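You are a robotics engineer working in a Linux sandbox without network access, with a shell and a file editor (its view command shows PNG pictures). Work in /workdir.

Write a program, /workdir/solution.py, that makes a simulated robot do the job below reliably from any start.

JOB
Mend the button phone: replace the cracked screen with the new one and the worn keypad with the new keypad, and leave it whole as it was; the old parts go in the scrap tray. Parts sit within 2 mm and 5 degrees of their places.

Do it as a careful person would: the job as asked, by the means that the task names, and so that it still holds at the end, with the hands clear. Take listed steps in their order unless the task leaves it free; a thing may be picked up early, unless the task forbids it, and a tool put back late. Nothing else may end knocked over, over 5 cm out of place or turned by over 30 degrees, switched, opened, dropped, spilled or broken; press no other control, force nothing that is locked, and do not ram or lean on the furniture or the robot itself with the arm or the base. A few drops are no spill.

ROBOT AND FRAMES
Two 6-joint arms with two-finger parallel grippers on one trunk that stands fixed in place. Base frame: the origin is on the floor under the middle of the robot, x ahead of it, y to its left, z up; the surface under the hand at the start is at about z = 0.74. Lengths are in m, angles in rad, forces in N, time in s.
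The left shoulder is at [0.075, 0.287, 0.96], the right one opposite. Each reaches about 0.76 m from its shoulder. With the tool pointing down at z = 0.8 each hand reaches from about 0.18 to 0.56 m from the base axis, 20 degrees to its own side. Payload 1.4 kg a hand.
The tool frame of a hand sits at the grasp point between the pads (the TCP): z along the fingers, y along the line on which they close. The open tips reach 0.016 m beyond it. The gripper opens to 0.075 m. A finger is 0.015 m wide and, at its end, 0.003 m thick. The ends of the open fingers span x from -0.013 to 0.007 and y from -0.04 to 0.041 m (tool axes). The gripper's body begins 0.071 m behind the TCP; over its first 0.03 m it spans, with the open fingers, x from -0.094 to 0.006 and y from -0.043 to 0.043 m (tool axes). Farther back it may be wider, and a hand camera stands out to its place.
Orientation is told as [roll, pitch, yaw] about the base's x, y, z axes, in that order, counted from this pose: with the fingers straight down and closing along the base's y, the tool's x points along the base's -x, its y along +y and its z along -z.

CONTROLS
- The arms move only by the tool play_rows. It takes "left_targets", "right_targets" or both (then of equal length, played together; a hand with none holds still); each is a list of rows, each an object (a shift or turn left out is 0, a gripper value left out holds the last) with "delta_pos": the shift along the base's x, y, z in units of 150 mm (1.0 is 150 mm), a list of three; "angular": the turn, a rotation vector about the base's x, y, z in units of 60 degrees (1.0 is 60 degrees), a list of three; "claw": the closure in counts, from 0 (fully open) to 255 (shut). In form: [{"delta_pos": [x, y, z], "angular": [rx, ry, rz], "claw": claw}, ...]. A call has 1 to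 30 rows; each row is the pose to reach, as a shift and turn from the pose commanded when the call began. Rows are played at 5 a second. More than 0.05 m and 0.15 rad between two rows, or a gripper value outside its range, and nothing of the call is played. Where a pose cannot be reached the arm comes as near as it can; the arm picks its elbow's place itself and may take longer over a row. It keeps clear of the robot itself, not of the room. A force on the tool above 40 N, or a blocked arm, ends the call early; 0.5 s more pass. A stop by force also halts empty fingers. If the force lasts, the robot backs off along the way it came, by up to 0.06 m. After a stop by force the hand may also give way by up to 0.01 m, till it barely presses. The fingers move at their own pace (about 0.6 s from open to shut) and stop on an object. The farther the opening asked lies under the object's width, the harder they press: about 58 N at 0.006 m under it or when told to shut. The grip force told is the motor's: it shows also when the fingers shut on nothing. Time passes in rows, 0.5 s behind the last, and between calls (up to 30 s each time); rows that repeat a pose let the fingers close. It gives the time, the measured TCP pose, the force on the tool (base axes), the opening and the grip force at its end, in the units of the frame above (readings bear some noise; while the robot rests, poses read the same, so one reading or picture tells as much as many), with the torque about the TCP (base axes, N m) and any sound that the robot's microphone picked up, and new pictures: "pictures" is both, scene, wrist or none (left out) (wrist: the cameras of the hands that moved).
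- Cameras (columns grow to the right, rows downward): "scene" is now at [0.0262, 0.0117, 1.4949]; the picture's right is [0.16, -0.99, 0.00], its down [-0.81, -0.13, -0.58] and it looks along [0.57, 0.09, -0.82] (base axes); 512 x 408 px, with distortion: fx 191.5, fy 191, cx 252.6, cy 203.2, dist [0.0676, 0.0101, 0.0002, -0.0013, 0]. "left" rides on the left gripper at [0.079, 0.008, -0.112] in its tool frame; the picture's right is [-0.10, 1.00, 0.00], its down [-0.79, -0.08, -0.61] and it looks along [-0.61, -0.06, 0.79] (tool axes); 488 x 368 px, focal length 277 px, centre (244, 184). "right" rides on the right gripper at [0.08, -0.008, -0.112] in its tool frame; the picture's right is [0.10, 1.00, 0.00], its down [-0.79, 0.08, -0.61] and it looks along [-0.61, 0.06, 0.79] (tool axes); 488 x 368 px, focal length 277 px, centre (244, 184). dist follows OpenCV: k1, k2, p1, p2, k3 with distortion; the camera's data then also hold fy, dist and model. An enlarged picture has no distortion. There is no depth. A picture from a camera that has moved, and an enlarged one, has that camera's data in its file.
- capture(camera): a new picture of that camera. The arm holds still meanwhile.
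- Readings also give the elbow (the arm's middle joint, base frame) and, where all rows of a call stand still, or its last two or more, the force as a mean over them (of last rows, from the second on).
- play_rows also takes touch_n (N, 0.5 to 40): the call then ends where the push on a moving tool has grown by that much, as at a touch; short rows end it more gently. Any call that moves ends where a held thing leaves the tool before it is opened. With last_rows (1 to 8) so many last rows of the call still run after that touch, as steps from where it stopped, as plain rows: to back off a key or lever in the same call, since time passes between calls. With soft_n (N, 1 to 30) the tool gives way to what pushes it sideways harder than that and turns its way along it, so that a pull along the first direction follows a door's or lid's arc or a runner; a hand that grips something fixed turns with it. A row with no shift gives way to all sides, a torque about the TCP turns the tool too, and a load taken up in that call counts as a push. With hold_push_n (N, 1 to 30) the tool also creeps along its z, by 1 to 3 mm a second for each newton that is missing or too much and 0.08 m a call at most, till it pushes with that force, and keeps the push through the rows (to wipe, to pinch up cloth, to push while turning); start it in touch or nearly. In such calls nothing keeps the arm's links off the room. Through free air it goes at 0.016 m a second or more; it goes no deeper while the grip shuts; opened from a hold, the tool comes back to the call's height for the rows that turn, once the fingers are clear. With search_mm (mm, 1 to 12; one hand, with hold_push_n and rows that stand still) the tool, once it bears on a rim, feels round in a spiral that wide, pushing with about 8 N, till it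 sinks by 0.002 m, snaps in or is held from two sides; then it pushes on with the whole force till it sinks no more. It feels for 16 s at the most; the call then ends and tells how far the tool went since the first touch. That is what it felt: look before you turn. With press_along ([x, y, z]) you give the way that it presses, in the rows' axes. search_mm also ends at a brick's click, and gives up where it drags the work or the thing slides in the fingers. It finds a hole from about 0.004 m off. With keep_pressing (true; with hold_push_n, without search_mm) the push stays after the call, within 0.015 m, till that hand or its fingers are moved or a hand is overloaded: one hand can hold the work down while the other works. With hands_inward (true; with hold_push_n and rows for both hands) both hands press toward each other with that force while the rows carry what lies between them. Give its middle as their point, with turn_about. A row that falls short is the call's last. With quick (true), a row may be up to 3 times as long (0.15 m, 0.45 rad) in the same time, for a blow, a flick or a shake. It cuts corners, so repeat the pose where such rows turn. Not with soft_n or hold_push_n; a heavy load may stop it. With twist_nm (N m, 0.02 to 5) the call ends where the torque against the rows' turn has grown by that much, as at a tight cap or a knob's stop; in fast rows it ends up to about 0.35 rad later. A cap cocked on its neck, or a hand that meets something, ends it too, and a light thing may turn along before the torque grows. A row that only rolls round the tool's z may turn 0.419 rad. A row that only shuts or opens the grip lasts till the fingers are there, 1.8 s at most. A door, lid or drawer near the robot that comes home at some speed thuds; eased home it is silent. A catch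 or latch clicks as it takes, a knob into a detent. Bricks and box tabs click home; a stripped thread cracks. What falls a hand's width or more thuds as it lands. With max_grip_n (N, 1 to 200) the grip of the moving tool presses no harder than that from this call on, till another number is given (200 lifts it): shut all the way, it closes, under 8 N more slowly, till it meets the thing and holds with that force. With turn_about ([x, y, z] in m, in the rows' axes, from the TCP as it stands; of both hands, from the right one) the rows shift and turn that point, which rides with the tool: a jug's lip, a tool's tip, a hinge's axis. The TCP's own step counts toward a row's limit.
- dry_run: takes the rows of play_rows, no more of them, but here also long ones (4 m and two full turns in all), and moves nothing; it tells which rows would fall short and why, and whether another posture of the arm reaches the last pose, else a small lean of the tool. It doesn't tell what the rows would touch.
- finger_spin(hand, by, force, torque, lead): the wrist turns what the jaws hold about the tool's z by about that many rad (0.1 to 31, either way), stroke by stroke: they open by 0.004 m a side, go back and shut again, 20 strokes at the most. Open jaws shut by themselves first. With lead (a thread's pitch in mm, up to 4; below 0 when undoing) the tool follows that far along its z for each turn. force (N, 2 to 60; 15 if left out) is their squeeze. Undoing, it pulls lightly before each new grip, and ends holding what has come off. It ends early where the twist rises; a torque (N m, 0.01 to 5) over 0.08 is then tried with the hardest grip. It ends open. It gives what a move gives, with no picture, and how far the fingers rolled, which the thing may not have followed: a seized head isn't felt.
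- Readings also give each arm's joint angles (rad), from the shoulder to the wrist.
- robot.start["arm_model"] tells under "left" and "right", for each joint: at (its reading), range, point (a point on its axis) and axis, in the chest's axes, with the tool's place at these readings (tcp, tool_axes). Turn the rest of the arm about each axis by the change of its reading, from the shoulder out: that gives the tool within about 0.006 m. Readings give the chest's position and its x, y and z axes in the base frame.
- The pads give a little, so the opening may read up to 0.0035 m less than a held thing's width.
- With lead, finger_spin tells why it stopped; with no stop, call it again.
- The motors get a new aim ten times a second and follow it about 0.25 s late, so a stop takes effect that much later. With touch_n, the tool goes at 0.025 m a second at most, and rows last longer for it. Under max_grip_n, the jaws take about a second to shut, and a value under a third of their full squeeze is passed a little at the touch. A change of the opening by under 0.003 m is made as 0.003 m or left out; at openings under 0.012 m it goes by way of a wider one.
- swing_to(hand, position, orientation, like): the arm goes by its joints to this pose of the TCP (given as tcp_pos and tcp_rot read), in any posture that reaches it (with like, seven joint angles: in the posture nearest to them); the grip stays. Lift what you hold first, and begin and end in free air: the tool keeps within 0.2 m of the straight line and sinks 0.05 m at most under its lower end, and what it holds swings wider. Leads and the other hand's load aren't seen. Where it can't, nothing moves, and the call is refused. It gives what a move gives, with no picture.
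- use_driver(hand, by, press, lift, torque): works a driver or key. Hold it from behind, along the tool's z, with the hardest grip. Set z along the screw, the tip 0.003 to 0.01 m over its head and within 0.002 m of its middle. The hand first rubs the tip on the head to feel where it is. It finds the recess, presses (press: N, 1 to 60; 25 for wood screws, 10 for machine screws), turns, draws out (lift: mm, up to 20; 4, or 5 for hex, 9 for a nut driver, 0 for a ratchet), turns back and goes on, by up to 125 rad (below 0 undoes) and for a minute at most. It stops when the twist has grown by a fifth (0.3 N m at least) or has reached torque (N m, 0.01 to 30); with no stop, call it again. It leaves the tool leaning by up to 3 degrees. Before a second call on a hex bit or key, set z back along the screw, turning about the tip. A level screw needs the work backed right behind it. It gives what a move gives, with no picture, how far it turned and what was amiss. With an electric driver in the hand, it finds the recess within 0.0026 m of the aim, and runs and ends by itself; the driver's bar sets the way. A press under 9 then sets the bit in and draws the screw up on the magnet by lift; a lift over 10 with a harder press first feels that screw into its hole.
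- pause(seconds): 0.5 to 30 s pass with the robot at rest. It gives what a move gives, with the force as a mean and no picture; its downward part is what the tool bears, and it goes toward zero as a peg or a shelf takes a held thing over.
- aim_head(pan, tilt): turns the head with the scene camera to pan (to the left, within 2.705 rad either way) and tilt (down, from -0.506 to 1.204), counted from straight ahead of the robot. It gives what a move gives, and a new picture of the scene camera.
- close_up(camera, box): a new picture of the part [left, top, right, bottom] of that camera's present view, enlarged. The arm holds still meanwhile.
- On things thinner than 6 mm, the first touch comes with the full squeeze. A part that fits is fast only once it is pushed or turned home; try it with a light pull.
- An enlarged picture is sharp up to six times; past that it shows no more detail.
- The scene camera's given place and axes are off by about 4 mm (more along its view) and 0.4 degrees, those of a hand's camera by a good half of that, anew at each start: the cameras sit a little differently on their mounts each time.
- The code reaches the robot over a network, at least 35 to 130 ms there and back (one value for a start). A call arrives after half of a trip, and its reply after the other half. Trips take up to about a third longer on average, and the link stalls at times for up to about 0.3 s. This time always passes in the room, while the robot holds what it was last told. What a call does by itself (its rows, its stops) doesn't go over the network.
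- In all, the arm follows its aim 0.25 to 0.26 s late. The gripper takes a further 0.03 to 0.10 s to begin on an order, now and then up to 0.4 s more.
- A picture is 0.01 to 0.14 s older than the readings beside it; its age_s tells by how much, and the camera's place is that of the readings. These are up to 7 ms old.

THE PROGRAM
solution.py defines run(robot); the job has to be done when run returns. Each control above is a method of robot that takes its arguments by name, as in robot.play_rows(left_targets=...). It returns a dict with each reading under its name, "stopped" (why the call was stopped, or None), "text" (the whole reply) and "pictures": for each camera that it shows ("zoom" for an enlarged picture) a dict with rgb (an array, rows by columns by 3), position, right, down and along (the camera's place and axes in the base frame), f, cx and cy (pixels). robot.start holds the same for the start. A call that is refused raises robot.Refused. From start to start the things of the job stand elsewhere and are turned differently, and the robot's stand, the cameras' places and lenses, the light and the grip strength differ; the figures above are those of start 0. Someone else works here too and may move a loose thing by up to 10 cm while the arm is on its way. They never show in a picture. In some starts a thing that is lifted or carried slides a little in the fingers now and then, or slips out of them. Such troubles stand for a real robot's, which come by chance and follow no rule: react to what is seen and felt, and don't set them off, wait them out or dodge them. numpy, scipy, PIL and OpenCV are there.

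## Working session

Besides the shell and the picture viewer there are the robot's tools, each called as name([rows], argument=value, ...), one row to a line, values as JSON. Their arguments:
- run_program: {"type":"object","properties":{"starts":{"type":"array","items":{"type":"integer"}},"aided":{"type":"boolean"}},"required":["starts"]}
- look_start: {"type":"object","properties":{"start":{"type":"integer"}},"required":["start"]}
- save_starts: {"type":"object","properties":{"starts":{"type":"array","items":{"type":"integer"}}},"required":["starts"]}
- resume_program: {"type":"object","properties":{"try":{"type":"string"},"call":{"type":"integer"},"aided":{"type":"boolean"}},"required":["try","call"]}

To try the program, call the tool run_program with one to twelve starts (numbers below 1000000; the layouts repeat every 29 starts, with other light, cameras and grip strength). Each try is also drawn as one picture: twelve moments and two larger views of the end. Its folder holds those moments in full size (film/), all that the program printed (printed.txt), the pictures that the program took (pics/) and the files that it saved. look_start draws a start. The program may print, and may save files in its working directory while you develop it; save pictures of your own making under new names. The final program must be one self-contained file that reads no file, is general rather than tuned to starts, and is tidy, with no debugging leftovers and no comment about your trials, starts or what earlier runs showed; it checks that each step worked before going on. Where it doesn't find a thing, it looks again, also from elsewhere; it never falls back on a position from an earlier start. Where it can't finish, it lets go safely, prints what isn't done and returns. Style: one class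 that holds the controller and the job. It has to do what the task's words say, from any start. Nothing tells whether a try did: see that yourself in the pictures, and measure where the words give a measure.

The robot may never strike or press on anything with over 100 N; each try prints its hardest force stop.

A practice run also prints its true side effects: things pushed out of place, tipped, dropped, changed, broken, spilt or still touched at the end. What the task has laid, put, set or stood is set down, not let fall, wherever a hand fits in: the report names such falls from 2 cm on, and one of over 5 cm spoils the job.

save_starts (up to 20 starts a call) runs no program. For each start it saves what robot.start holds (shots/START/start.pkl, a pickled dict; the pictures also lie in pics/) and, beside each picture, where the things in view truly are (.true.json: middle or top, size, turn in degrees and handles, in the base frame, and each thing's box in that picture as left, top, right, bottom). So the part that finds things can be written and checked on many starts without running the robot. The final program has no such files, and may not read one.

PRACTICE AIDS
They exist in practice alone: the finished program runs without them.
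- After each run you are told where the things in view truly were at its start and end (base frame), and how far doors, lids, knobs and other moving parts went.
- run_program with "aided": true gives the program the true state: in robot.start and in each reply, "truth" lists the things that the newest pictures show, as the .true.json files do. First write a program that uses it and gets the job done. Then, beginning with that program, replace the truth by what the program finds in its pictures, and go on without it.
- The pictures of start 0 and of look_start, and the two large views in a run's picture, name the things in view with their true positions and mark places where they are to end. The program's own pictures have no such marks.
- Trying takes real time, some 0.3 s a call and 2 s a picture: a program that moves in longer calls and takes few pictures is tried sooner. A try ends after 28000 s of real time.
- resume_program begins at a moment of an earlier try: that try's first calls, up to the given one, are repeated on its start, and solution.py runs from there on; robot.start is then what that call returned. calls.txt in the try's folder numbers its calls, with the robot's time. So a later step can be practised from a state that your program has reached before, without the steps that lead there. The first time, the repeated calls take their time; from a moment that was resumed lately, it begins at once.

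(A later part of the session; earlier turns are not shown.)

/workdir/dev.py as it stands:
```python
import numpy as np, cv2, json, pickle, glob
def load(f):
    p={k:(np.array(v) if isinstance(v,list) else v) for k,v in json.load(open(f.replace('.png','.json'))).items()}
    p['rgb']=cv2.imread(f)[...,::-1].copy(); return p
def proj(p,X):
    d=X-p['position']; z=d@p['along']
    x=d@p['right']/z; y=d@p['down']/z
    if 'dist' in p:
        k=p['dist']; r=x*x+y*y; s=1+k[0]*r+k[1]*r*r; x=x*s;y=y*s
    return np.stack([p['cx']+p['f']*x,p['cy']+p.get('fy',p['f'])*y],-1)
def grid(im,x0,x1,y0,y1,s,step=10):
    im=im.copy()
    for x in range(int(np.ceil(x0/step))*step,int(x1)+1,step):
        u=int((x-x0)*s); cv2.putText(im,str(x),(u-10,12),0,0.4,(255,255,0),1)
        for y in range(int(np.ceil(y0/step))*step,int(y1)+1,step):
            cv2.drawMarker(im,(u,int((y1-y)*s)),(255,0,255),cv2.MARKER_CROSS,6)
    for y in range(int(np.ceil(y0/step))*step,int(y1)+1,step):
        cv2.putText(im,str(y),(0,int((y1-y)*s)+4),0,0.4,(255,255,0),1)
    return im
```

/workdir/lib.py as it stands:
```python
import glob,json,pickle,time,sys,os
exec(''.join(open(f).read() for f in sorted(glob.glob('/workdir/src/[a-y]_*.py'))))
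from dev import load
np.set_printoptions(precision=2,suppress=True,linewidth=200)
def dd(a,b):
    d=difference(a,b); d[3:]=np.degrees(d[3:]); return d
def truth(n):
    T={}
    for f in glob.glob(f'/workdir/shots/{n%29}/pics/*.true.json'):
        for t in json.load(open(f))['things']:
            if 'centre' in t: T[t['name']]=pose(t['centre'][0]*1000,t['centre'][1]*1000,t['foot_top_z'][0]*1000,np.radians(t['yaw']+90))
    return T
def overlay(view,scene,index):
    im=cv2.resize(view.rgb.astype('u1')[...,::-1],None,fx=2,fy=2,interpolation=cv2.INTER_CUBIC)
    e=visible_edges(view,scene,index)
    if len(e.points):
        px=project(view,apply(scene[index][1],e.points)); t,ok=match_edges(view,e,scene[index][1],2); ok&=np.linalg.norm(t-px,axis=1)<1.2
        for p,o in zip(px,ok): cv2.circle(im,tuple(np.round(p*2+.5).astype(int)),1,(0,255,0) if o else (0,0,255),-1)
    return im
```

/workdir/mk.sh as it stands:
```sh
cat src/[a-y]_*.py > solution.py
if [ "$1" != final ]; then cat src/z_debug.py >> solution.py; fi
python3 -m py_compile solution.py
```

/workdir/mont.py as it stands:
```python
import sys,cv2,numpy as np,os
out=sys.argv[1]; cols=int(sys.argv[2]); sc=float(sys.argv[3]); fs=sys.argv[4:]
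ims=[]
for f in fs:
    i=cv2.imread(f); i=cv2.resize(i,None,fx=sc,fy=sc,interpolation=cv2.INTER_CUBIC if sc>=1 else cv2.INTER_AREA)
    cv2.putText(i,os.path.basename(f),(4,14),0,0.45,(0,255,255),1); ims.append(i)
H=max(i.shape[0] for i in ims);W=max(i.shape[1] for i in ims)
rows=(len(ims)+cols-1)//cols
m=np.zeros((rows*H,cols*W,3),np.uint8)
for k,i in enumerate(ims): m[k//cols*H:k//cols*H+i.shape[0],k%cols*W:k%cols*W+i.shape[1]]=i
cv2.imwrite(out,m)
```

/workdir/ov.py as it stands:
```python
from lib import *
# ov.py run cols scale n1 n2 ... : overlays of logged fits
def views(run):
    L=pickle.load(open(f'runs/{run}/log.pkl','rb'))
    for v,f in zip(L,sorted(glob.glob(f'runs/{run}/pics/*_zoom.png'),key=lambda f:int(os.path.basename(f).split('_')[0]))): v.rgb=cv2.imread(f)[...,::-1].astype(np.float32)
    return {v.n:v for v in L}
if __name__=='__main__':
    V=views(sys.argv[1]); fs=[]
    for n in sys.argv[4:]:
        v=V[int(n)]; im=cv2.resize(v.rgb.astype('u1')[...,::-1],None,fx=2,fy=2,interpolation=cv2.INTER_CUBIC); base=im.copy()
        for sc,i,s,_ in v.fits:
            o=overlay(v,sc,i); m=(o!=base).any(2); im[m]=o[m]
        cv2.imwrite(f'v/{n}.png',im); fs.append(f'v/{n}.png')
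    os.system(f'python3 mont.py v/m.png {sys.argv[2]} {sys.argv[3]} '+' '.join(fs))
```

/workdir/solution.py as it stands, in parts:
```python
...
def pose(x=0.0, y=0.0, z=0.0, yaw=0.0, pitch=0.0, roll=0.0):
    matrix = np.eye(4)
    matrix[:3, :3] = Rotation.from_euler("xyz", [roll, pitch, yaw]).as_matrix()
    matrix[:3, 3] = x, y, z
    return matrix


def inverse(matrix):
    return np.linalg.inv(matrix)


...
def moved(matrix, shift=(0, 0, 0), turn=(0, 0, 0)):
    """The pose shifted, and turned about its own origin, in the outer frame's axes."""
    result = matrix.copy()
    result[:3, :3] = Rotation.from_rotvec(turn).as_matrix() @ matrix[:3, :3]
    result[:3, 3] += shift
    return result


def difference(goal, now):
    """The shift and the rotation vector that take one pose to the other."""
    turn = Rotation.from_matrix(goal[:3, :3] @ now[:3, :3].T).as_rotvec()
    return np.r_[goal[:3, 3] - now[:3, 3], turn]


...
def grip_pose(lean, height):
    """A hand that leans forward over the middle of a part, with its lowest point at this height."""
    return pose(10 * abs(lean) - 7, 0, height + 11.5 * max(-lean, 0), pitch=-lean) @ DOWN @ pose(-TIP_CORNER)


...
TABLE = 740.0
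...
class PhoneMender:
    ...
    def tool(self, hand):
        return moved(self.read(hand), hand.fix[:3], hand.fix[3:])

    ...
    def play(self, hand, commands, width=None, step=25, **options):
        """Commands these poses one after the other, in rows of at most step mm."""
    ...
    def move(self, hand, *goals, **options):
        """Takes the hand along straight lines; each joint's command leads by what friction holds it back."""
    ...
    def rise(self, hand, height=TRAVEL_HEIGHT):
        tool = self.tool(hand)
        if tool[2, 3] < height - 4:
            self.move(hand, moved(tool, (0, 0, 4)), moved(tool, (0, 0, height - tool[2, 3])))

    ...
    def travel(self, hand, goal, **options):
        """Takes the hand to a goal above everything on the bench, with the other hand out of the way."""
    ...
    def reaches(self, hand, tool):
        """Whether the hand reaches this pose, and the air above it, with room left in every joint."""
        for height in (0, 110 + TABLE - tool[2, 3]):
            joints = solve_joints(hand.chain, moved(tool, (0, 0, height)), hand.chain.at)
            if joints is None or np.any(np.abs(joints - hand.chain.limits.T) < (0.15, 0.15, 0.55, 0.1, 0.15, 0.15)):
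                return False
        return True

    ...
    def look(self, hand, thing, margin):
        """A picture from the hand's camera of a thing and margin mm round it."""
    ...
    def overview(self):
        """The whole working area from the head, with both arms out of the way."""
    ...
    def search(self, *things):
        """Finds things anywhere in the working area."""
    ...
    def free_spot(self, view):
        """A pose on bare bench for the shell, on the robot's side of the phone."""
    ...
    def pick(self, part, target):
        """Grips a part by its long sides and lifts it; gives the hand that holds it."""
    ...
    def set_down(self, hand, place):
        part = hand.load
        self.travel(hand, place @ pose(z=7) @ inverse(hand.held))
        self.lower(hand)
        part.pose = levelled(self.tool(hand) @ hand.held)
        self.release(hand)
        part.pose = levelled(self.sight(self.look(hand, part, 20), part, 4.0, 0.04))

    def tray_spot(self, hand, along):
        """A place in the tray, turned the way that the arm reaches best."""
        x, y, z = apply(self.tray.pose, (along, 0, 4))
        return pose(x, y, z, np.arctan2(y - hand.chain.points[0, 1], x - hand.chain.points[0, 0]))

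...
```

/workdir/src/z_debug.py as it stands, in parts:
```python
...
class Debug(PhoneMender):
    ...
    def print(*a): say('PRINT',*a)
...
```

View /workdir/v/m2.png

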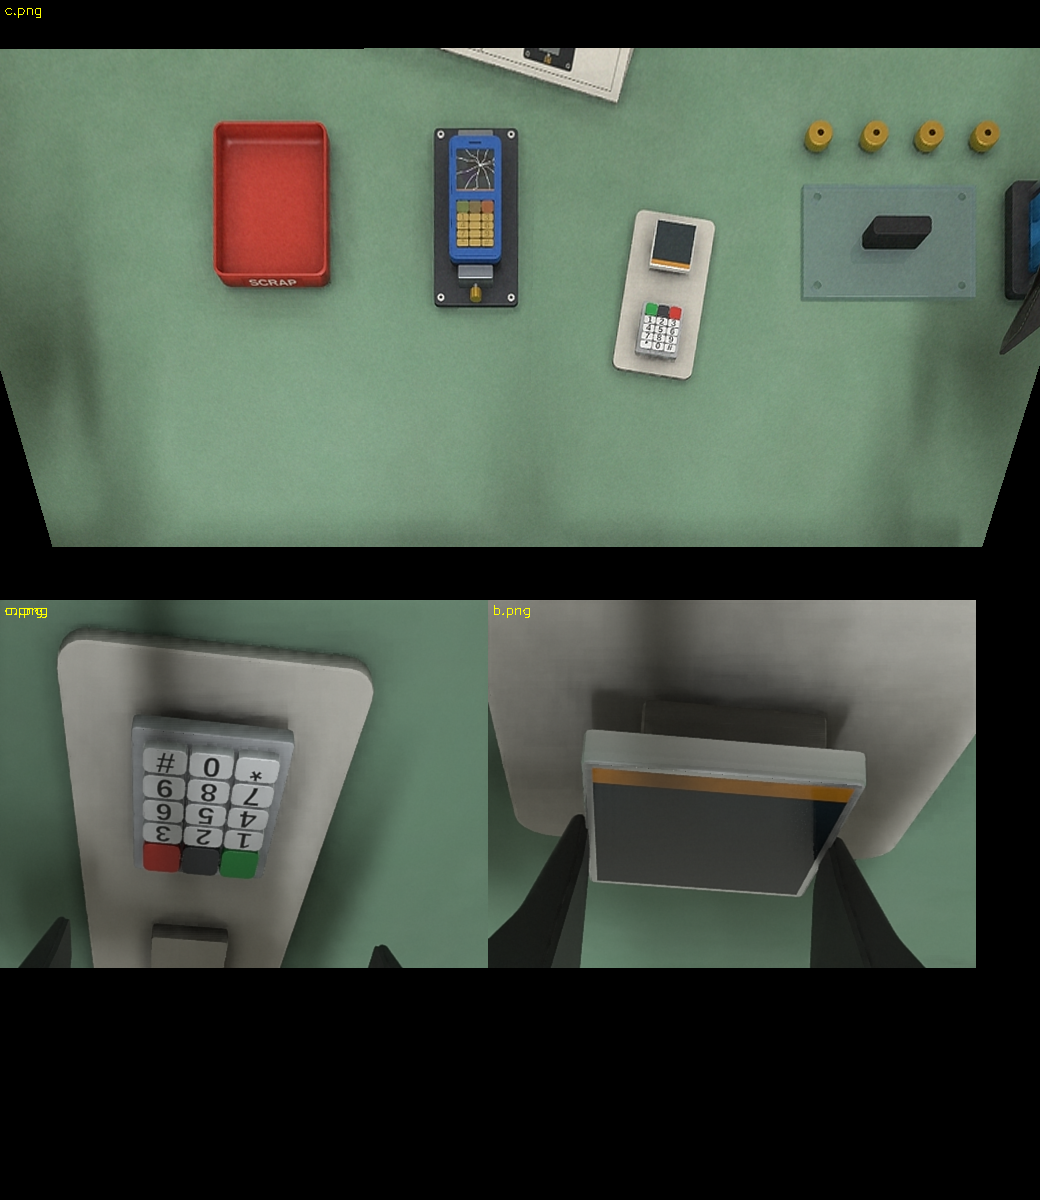

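```bash
cd /workdir && python3 - <<'E'
from lib import *
for n in range(0,29,3):
    T=truth(n); m=T['small parts mat']
    print(n,[dd(inverse(m)@T[k],np.eye(4))[[0,1,5]] for k in('new screen','new keypad') if k in T])
E
bash mk.sh && cat >> solution.py <<'E'
class Drop(Debug):
    def mend(s):
        view = s.search(s.phone, s.tray, s.screen, s.keypad)
        s.phone.pose[2, 3] = TABLE
        for part in (s.old_screen, s.old_keypad, s.shell): part.pose = s.phone.pose @ part.seat
        spot = s.free_spot(view)
        s.set_down(s.pick(s.shell, lambda hand: spot), spot)
        rng=np.random.default_rng(); D=[]
        for part in (s.old_screen,s.old_keypad,s.screen,s.keypad,s.shell):
            try:
                old=part in (s.old_screen,s.old_keypad)
                tg=(lambda h:s.tray_spot(h,34 if part is s.old_screen else -34)) if old else (lambda h:s.phone.pose@part.seat)
                h=s.pick(part,tg); s.rise(h)
                a=s.tool(h); b=tg(h)@inverse(h.held); b[2,3]=a[2,3]
                u=rng.uniform(0.12,0.8) if old else rng.uniform(0.05,0.9)
                d=difference(b,a)*u
                s.move(h,moved(a,d[:3],d[3:]))
                last=s.tool(h)@h.held
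                s.play(h,[h.command]*2,width=75); h.load=None; part.pose=None
                s.overview(); n1=s.robot.n
                t=dict(s.robot.T[part.name]); c=1000*np.array(t['centre'])
                P=pose(c[0],c[1],c[2]-3,0)
                g=next(P@grip_pose(l,45) for l in np.arange(0.18,0.9,0.05) if s.reaches(h,P@grip_pose(l,45)))
                s.travel(h,g); part.pose=P; v=s.look(h,part,40); part.pose=None
                D.append(dict(name=part.name,last=last,over=n1,hand=v.n,truth=t,phone=s.phone.pose,tray=s.tray.pose,u=u))
                print(part.name,'%.2f'%u,t['yaw'],t['tilt'],(c-last[:3,3]).round())
            except RuntimeError as e: print('ERR',e)
        pickle.dump(D,open('drops.pkl','wb'))
Debug=Drop
E
```

```text
0 [array([41.88,  0.5 , -0.  ]), array([-41.61,   0.88,  -0.  ])]
3 [array([41.78, -0.76,  0.  ]), array([-42.72,   0.41,   0.  ])]
6 [array([41.59, -0.59, -0.  ]), array([-42.06,  -0.29,  -0.  ])]
9 [array([42.05,  0.2 , -0.  ]), array([-42.05,  -0.2 ,  -0.  ])]
12 [array([42.15,  0.23, -0.  ]), array([-42.71,   1.08,  -0.  ])]
15 [array([42.,  0.,  0.]), array([-42.,   0.,   0.])]
18 [array([41.59, -0.5 , -0.  ]), array([-42.42,  -0.64,  -0.  ])]
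21 [array([42.2 ,  0.22, -0.  ]), array([-42.2 ,  -0.22,  -0.  ])]
24 [array([42.72,  0.23, -0.  ]), array([-41.48,   0.45,  -0.  ])]
27 [array([42.72,  0.23, -0.  ]), array([-41.76,  -0.51,  -0.  ])]
```

run_program(starts=[15,16,17,18,19,20], aided=true)

```text
start 15: the program ran to its end; ended at 193 s after 150 calls; force stops 0; side effects: none; picture: runs/019_start15/film.png
truly, at the start (base frame, m): new screen middle [0.56, -0.237, 0.756], turned -90.0 degrees; new keypad middle [0.476, -0.237, 0.757], turned -90.0 degrees; front shell middle [0.47, -0.13, 0.77], turned -90.0 degrees; cracked screen middle [0.496, -0.13, 0.769], turned -90.0 degrees; worn keypad middle [0.444, -0.13, 0.77], turned -90.0 degrees; mend scrap top [0.475, 0.07, 0.744], turned -90.0 degrees; scrap tray middle [0.475, 0.07, 0.752], turned -90.0 degrees; small parts mat middle [0.518, -0.237, 0.746], turned -90.0 degrees; press plate middle [0.445, -0.542, 0.756], turned -90.0 degrees; thumb nut middle [0.547, -0.525, 0.747], turned 0.0 degrees; thumb nut middle [0.547, -0.58, 0.747], turned 0.0 degrees; thumb nut middle [0.547, -0.635, 0.747], turned 0.0 degrees
truly, at the end (base frame, m): new screen middle [0.504, -0.149, 0.77], turned -91.0 degrees; new keypad middle [0.455, -0.177, 0.749], turned -90.0 degrees; front shell middle [0.424, -0.096, 0.758], turned -81.0 degrees; cracked screen middle [0.467, -0.01, 0.743], turned -99.0 degrees; worn keypad middle [0.484, -0.046, 0.748], turned -92.0 degrees; mend scrap top [0.475, 0.07, 0.744], turned -90.0 degrees; small parts mat middle [0.518, -0.237, 0.746], turned -90.0 degrees; scrap tray middle [0.475, 0.07, 0.752], turned -90.0 degrees; leaflet middle [0.755, -0.114, 0.873], turned -89.0 degrees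; press plate middle [0.445, -0.542, 0.756], turned -90.0 degrees
PRINT cracked screen 0.74 -99.0 0 [  2.0 -33.0 -34.0]
PRINT worn keypad 0.61 -91.0 10 [-11.0 -43.0 -33.0]
PRINT new screen 0.82 -91.0 4 [-11.0  -6.0  -6.0]
PRINT new keypad 0.58 -90.0 14 [-11.0  -7.0 -28.0]
PRINT front shell 0.65 -81.0 37 [ -5.0  -3.0 -23.0]

start 16: the program ran to its end; ended at 185 s after 151 calls; force stops 0; side effects: none; picture: runs/019_start16/film.png
truly, at the start (base frame, m): new screen middle [0.431, -0.254, 0.756], turned -100.0 degrees; new keypad middle [0.348, -0.24, 0.757], turned -100.0 degrees; front shell middle [0.47, -0.13, 0.77], turned -90.0 degrees; cracked screen middle [0.496, -0.13, 0.769], turned -90.0 degrees; worn keypad middle [0.444, -0.13, 0.77], turned -90.0 degrees; mend scrap top [0.475, 0.07, 0.744], turned -90.0 degrees; small parts mat middle [0.39, -0.247, 0.746], turned -100.0 degrees; scrap tray middle [0.475, 0.07, 0.752], turned -90.0 degrees; press plate middle [0.445, -0.542, 0.756], turned -90.0 degrees; thumb nut middle [0.547, -0.525, 0.747], turned 0.0 degrees
truly, at the end (base frame, m): new screen middle [0.449, -0.206, 0.747], turned -100.0 degrees; new keypad middle [0.359, -0.221, 0.756], turned -96.0 degrees; front shell middle [0.388, -0.071, 0.751], turned -75.0 degrees; cracked screen middle [0.459, -0.011, 0.743], turned -91.0 degrees; worn keypad middle [0.451, -0.075, 0.748], turned -90.0 degrees; mend scrap top [0.475, 0.07, 0.744], turned -90.0 degrees; scrap tray middle [0.475, 0.07, 0.752], turned -90.0 degrees; small parts mat middle [0.39, -0.247, 0.746], turned -100.0 degrees; leaflet middle [0.736, -0.173, 0.873], turned -84.0 degrees
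PRINT cracked screen 0.68 -91.0 0 [  4.0 -11.0 -33.0]
PRINT ERR the right hand was stopped: stopped in row 5 (right hand): the held thing left the tool; the commanded pose is now the measured one
PRINT new screen 0.36 -100.0 12 [  4.0   6.0 -34.0]
PRINT new keypad 0.16 -96.0 16 [  5.0   3.0 -25.0]
PRINT front shell 0.47 -75.0 14 [  3.0  13.0 -28.0]

start 17: the program ran to its end; ended at 199 s after 153 calls; force stops 0; side effects: none; picture: runs/019_start17/film.png
truly, at the start (base frame, m): new screen middle [0.491, -0.167, 0.756], turned -60.0 degrees; new keypad middle [0.419, -0.209, 0.757], turned -60.0 degrees; front shell middle [0.47, -0.03, 0.77], turned -90.0 degrees; cracked screen middle [0.496, -0.03, 0.769], turned -90.0 degrees; worn keypad middle [0.444, -0.03, 0.77], turned -90.0 degrees; mend scrap top [0.475, 0.17, 0.744], turned -90.0 degrees; small parts mat middle [0.455, -0.188, 0.746], turned -60.0 degrees; scrap tray middle [0.475, 0.17, 0.752], turned -90.0 degrees; press plate middle [0.445, -0.442, 0.756], turned -90.0 degrees; thumb nut middle [0.547, -0.37, 0.747], turned 0.0 degrees; thumb nut middle [0.547, -0.425, 0.747], turned 0.0 degrees
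truly, at the end (base frame, m): new screen middle [0.494, -0.083, 0.747], turned -96.0 degrees; new keypad middle [0.422, -0.137, 0.748], turned -80.0 degrees; front shell middle [0.448, 0.005, 0.761], turned -78.0 degrees; cracked screen middle [0.473, 0.039, 0.743], turned -96.0 degrees; worn keypad middle [0.498, 0.159, 0.748], turned 81.0 degrees; mend scrap top [0.475, 0.17, 0.744], turned -90.0 degrees; scrap tray middle [0.475, 0.17, 0.752], turned -90.0 degrees; small parts mat middle [0.455, -0.188, 0.746], turned -60.0 degrees; leaflet middle [0.748, -0.005, 0.873], turned -98.0 degrees; thumb nut middle [0.547, -0.37, 0.747], turned 0.0 degrees; thumb nut middle [0.547, -0.425, 0.747], turned 0.0 degrees
PRINT cracked screen 0.34 -96.0 0 [  2.0   2.0 -31.0]
PRINT worn keypad 0.75 81.0 180 [ 10.0  40.0 -30.0]
PRINT new screen 0.69 -96.0 10 [  3.0  -5.0 -29.0]
PRINT new keypad 0.35 -80.0 7 [ -1.0  15.0 -35.0]
PRINT front shell 0.87 -78.0 29 [ -0.0  25.0 -19.0]

start 18: the program ran to its end; ended at 215 s after 176 calls; force stops 0; side effects: none; picture: runs/019_start18/film.png
truly, at the start (base frame, m): new screen middle [0.622, -0.319, 0.756], turned -99.0 degrees; new keypad middle [0.539, -0.306, 0.757], turned -99.0 degrees; front shell middle [0.52, -0.13, 0.77], turned -90.0 degrees; cracked screen middle [0.546, -0.13, 0.769], turned -90.0 degrees; worn keypad middle [0.494, -0.13, 0.77], turned -90.0 degrees; mend scrap top [0.525, 0.07, 0.744], turned -90.0 degrees; scrap tray middle [0.525, 0.07, 0.752], turned -90.0 degrees; small parts mat middle [0.581, -0.312, 0.746], turned -99.0 degrees; press plate middle [0.495, -0.542, 0.756], turned -90.0 degrees; thumb nut middle [0.597, -0.47, 0.747], turned 0.0 degrees
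truly, at the end (base frame, m): new screen middle [0.597, -0.275, 0.749], turned -97.0 degrees; new keypad middle [0.511, -0.203, 0.744], turned -93.0 degrees; front shell middle [0.438, -0.071, 0.747], turned -85.0 degrees; cracked screen middle [0.528, -0.066, 0.746], turned -67.0 degrees; worn keypad middle [0.546, -0.011, 0.744], turned -90.0 degrees; mend scrap top [0.525, 0.07, 0.744], turned -90.0 degrees; scrap tray middle [0.525, 0.07, 0.752], turned -90.0 degrees; small parts mat middle [0.581, -0.312, 0.746], turned -99.0 degrees; leaflet middle [0.814, -0.171, 0.873], turned -98.0 degrees; thumb nut middle [0.597, -0.47, 0.747], turned 0.0 degrees
PRINT cracked screen 0.26 -67.0 7 [ -1.0   4.0 -30.0]
PRINT worn keypad 0.74 -90.0 0 [  5.0 -37.0 -33.0]
PRINT new screen 0.25 -97.0 0 [  1.0 -11.0 -19.0]
PRINT new keypad 0.59 -93.0 0 [  3.0 -10.0 -31.0]
PRINT front shell 0.47 -85.0 7 [  1.0   2.0 -34.0]

start 19: the program ran to its end; ended at 239 s after 195 calls; force stops 0; side effects: none; picture: runs/019_start19/film.png
truly, at the start (base frame, m): new screen middle [0.429, -0.141, 0.756], turned -104.0 degrees; new keypad middle [0.348, -0.121, 0.757], turned -104.0 degrees; front shell middle [0.47, -0.03, 0.77], turned -90.0 degrees; cracked screen middle [0.496, -0.03, 0.769], turned -90.0 degrees; worn keypad middle [0.444, -0.03, 0.77], turned -90.0 degrees; mend scrap top [0.475, 0.17, 0.744], turned -90.0 degrees; small parts mat middle [0.388, -0.131, 0.746], turned -104.0 degrees; press plate middle [0.445, -0.442, 0.756], turned -90.0 degrees; scrap tray middle [0.475, 0.17, 0.752], turned -90.0 degrees; thumb nut middle [0.547, -0.37, 0.747], turned 0.0 degrees; thumb nut middle [0.547, -0.425, 0.747], turned 0.0 degrees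; thumb nut middle [0.547, -0.48, 0.747], turned 0.0 degrees; leaflet middle [0.701, -0.096, 0.873], turned -90.0 degrees; thumb nut middle [0.547, -0.535, 0.747], turned 0.0 degrees
truly, at the end (base frame, m): new screen middle [0.567, -0.138, 0.743], turned 59.0 degrees; new keypad middle [0.435, -0.049, 0.772], turned -95.0 degrees; front shell middle [0.406, 0.02, 0.747], turned -83.0 degrees; cracked screen middle [0.432, 0.081, 0.743], turned 52.0 degrees; worn keypad middle [0.491, 0.116, 0.768], turned -102.0 degrees; mend scrap top [0.475, 0.17, 0.744], turned -90.0 degrees; small parts mat middle [0.388, -0.131, 0.746], turned -104.0 degrees; scrap tray middle [0.475, 0.17, 0.752], turned -90.0 degrees; leaflet middle [0.701, -0.096, 0.873], turned -90.0 degrees; thumb nut middle [0.547, -0.37, 0.747], turned 0.0 degrees
PRINT cracked screen 0.68 52.0 180 [-25.0 -22.0 -33.0]
PRINT worn keypad 0.74 -102.0 0 [-1.0  0.0 -9.0]
PRINT new screen 0.77 89.0 173 [ 13.0 -38.0 -36.0]
PRINT new keypad 0.88 -95.0 4 [ 3.0 -5.0 -9.0]
PRINT front shell 0.54 -83.0 7 [  3.0  10.0 -32.0]

start 20: the program ran to its end; ended at 191 s after 152 calls; force stops 0; side effects: none; picture: runs/019_start20/film.png
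truly, at the start (base frame, m): new screen middle [0.606, -0.299, 0.756], turned -86.0 degrees; new keypad middle [0.523, -0.305, 0.757], turned -86.0 degrees; front shell middle [0.52, -0.13, 0.77], turned -90.0 degrees; cracked screen middle [0.546, -0.13, 0.769], turned -90.0 degrees; worn keypad middle [0.494, -0.13, 0.77], turned -90.0 degrees; mend scrap top [0.525, 0.07, 0.744], turned -90.0 degrees; scrap tray middle [0.525, 0.07, 0.752], turned -90.0 degrees; press plate middle [0.495, -0.542, 0.756], turned -90.0 degrees; press base middle [0.495, -0.75, 0.767], turned -90.0 degrees; thumb nut middle [0.597, -0.525, 0.747], turned 0.0 degrees; thumb nut middle [0.597, -0.47, 0.747], turned 0.0 degrees; thumb nut middle [0.597, -0.58, 0.747], turned 0.0 degrees
truly, at the end (base frame, m): new screen middle [0.59, -0.266, 0.75], turned -85.0 degrees; new keypad middle [0.494, -0.177, 0.749], turned -90.0 degrees; front shell middle [0.433, -0.064, 0.751], turned -94.0 degrees; cracked screen middle [0.514, -0.019, 0.743], turned -68.0 degrees; worn keypad middle [0.511, -0.063, 0.747], turned -96.0 degrees; mend scrap top [0.525, 0.07, 0.744], turned -90.0 degrees; scrap tray middle [0.525, 0.07, 0.752], turned -90.0 degrees; small parts mat middle [0.565, -0.302, 0.746], turned -86.0 degrees; leaflet middle [0.808, -0.155, 0.873], turned -102.0 degrees; thumb nut middle [0.597, -0.47, 0.747], turned 0.0 degrees
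PRINT cracked screen 0.56 -68.0 0 [  6.0   1.0 -34.0]
PRINT worn keypad 0.31 -96.0 9 [  3.0   9.0 -30.0]
PRINT new screen 0.19 -85.0 16 [  6.0   1.0 -25.0]
PRINT new keypad 0.75 -90.0 15 [  2.0  -3.0 -31.0]
PRINT front shell 0.43 -94.0 7 [  3.0  14.0 -28.0]
```

```bash
cd /workdir && cat > drops.py <<'E'
from ov import *
def drops(pat='019_*'):
    R=[]
    for f in sorted(glob.glob(f'runs/{pat}/drops.pkl')):
        run=f.split('/')[1]; V=views(run)
        for d in pickle.load(open(f,'rb')):
            d['run']=run; d['ov']=[V[d['over']-1],V[d['over']]]; d['hv']=V[d['hand']]; d['first']=[V[4],V[5]]; R.append(d)
    return R
if __name__=='__main__':
    fs=[]
    for i,d in enumerate(drops()):
        cv2.imwrite(f'v/{i}.png',d['hv'].rgb.astype('u1')[::-1,::-1,::-1]); fs.append(f'v/{i}.png')
    os.system('python3 mont.py v/m.png 6 0.5 '+' '.join(fs))
E
python3 drops.py; tail -4 runs/019_start16/trace.txt >/dev/null; grep -n -B3 "held thing left" runs/019_start16/log.txt | cut -c1-150 | head -8; grep -B3 "held thing left" runs/014_start0/log.txt runs/016_start5/log.txt -h | cut -c1-150 | head -12
```

```text
33-  sight 76 phone 0.95 [-0.2  0.3  0.0  0.0  0.0  0.1]
34-  sight 79 worn keypad 0.85 [-0.4 -0.0  0.1 -0.2 -0.1 -0.0]
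35- picked 79 w 39.9 corner [-0.3  0.0  2.0] [  0.5 -27.7   0.1]
36:  !! 81 play_rows stopped in row 5 (right hand): the held thing left the tool; the commanded pose is now the measured one ['stopped in row 5 (right
37:PRINT ERR the right hand was stopped: stopped in row 5 (right hand): the held thing left the tool; the commanded pose is now the measured one
  sight 405 front shell 0.92 [-0.0 -0.1  0.0 -0.0 -0.9  0.3]
  sight 405 phone 0.83 [-2.4 -1.0  0.0 -0.3  0.3  0.1]
 MISFIT 405 front shell [6.9 6.7] [ 5.5  4.0  3.2 -6.4  0.7  0.9] [0.476, -0.025, 0.773] 7
  !! 406 play_rows stopped in row 3 (right hand): the held thing left the tool; the commanded pose is now the measured one []
--
    ~~~~~~~~~^^^^^^^^^^^^^^^^^^^^^^^^^^^^^^^^^^^^^^^^^^^
  File "solution.py", line 537, in play
    raise RuntimeError(f"the {hand.name} hand was stopped: {stopped}")
RuntimeError: the right hand was stopped: stopped in row 3 (right hand): the held thing left the tool; the commanded pose is now the measured one
--
  !! 90 close_up None ['3.32 times; it has an f, cx and cy of its own']
  sight 90 new screen 0.96 [-0.1 -0.0  0.2 -0.5 -0.8  0.2]
```

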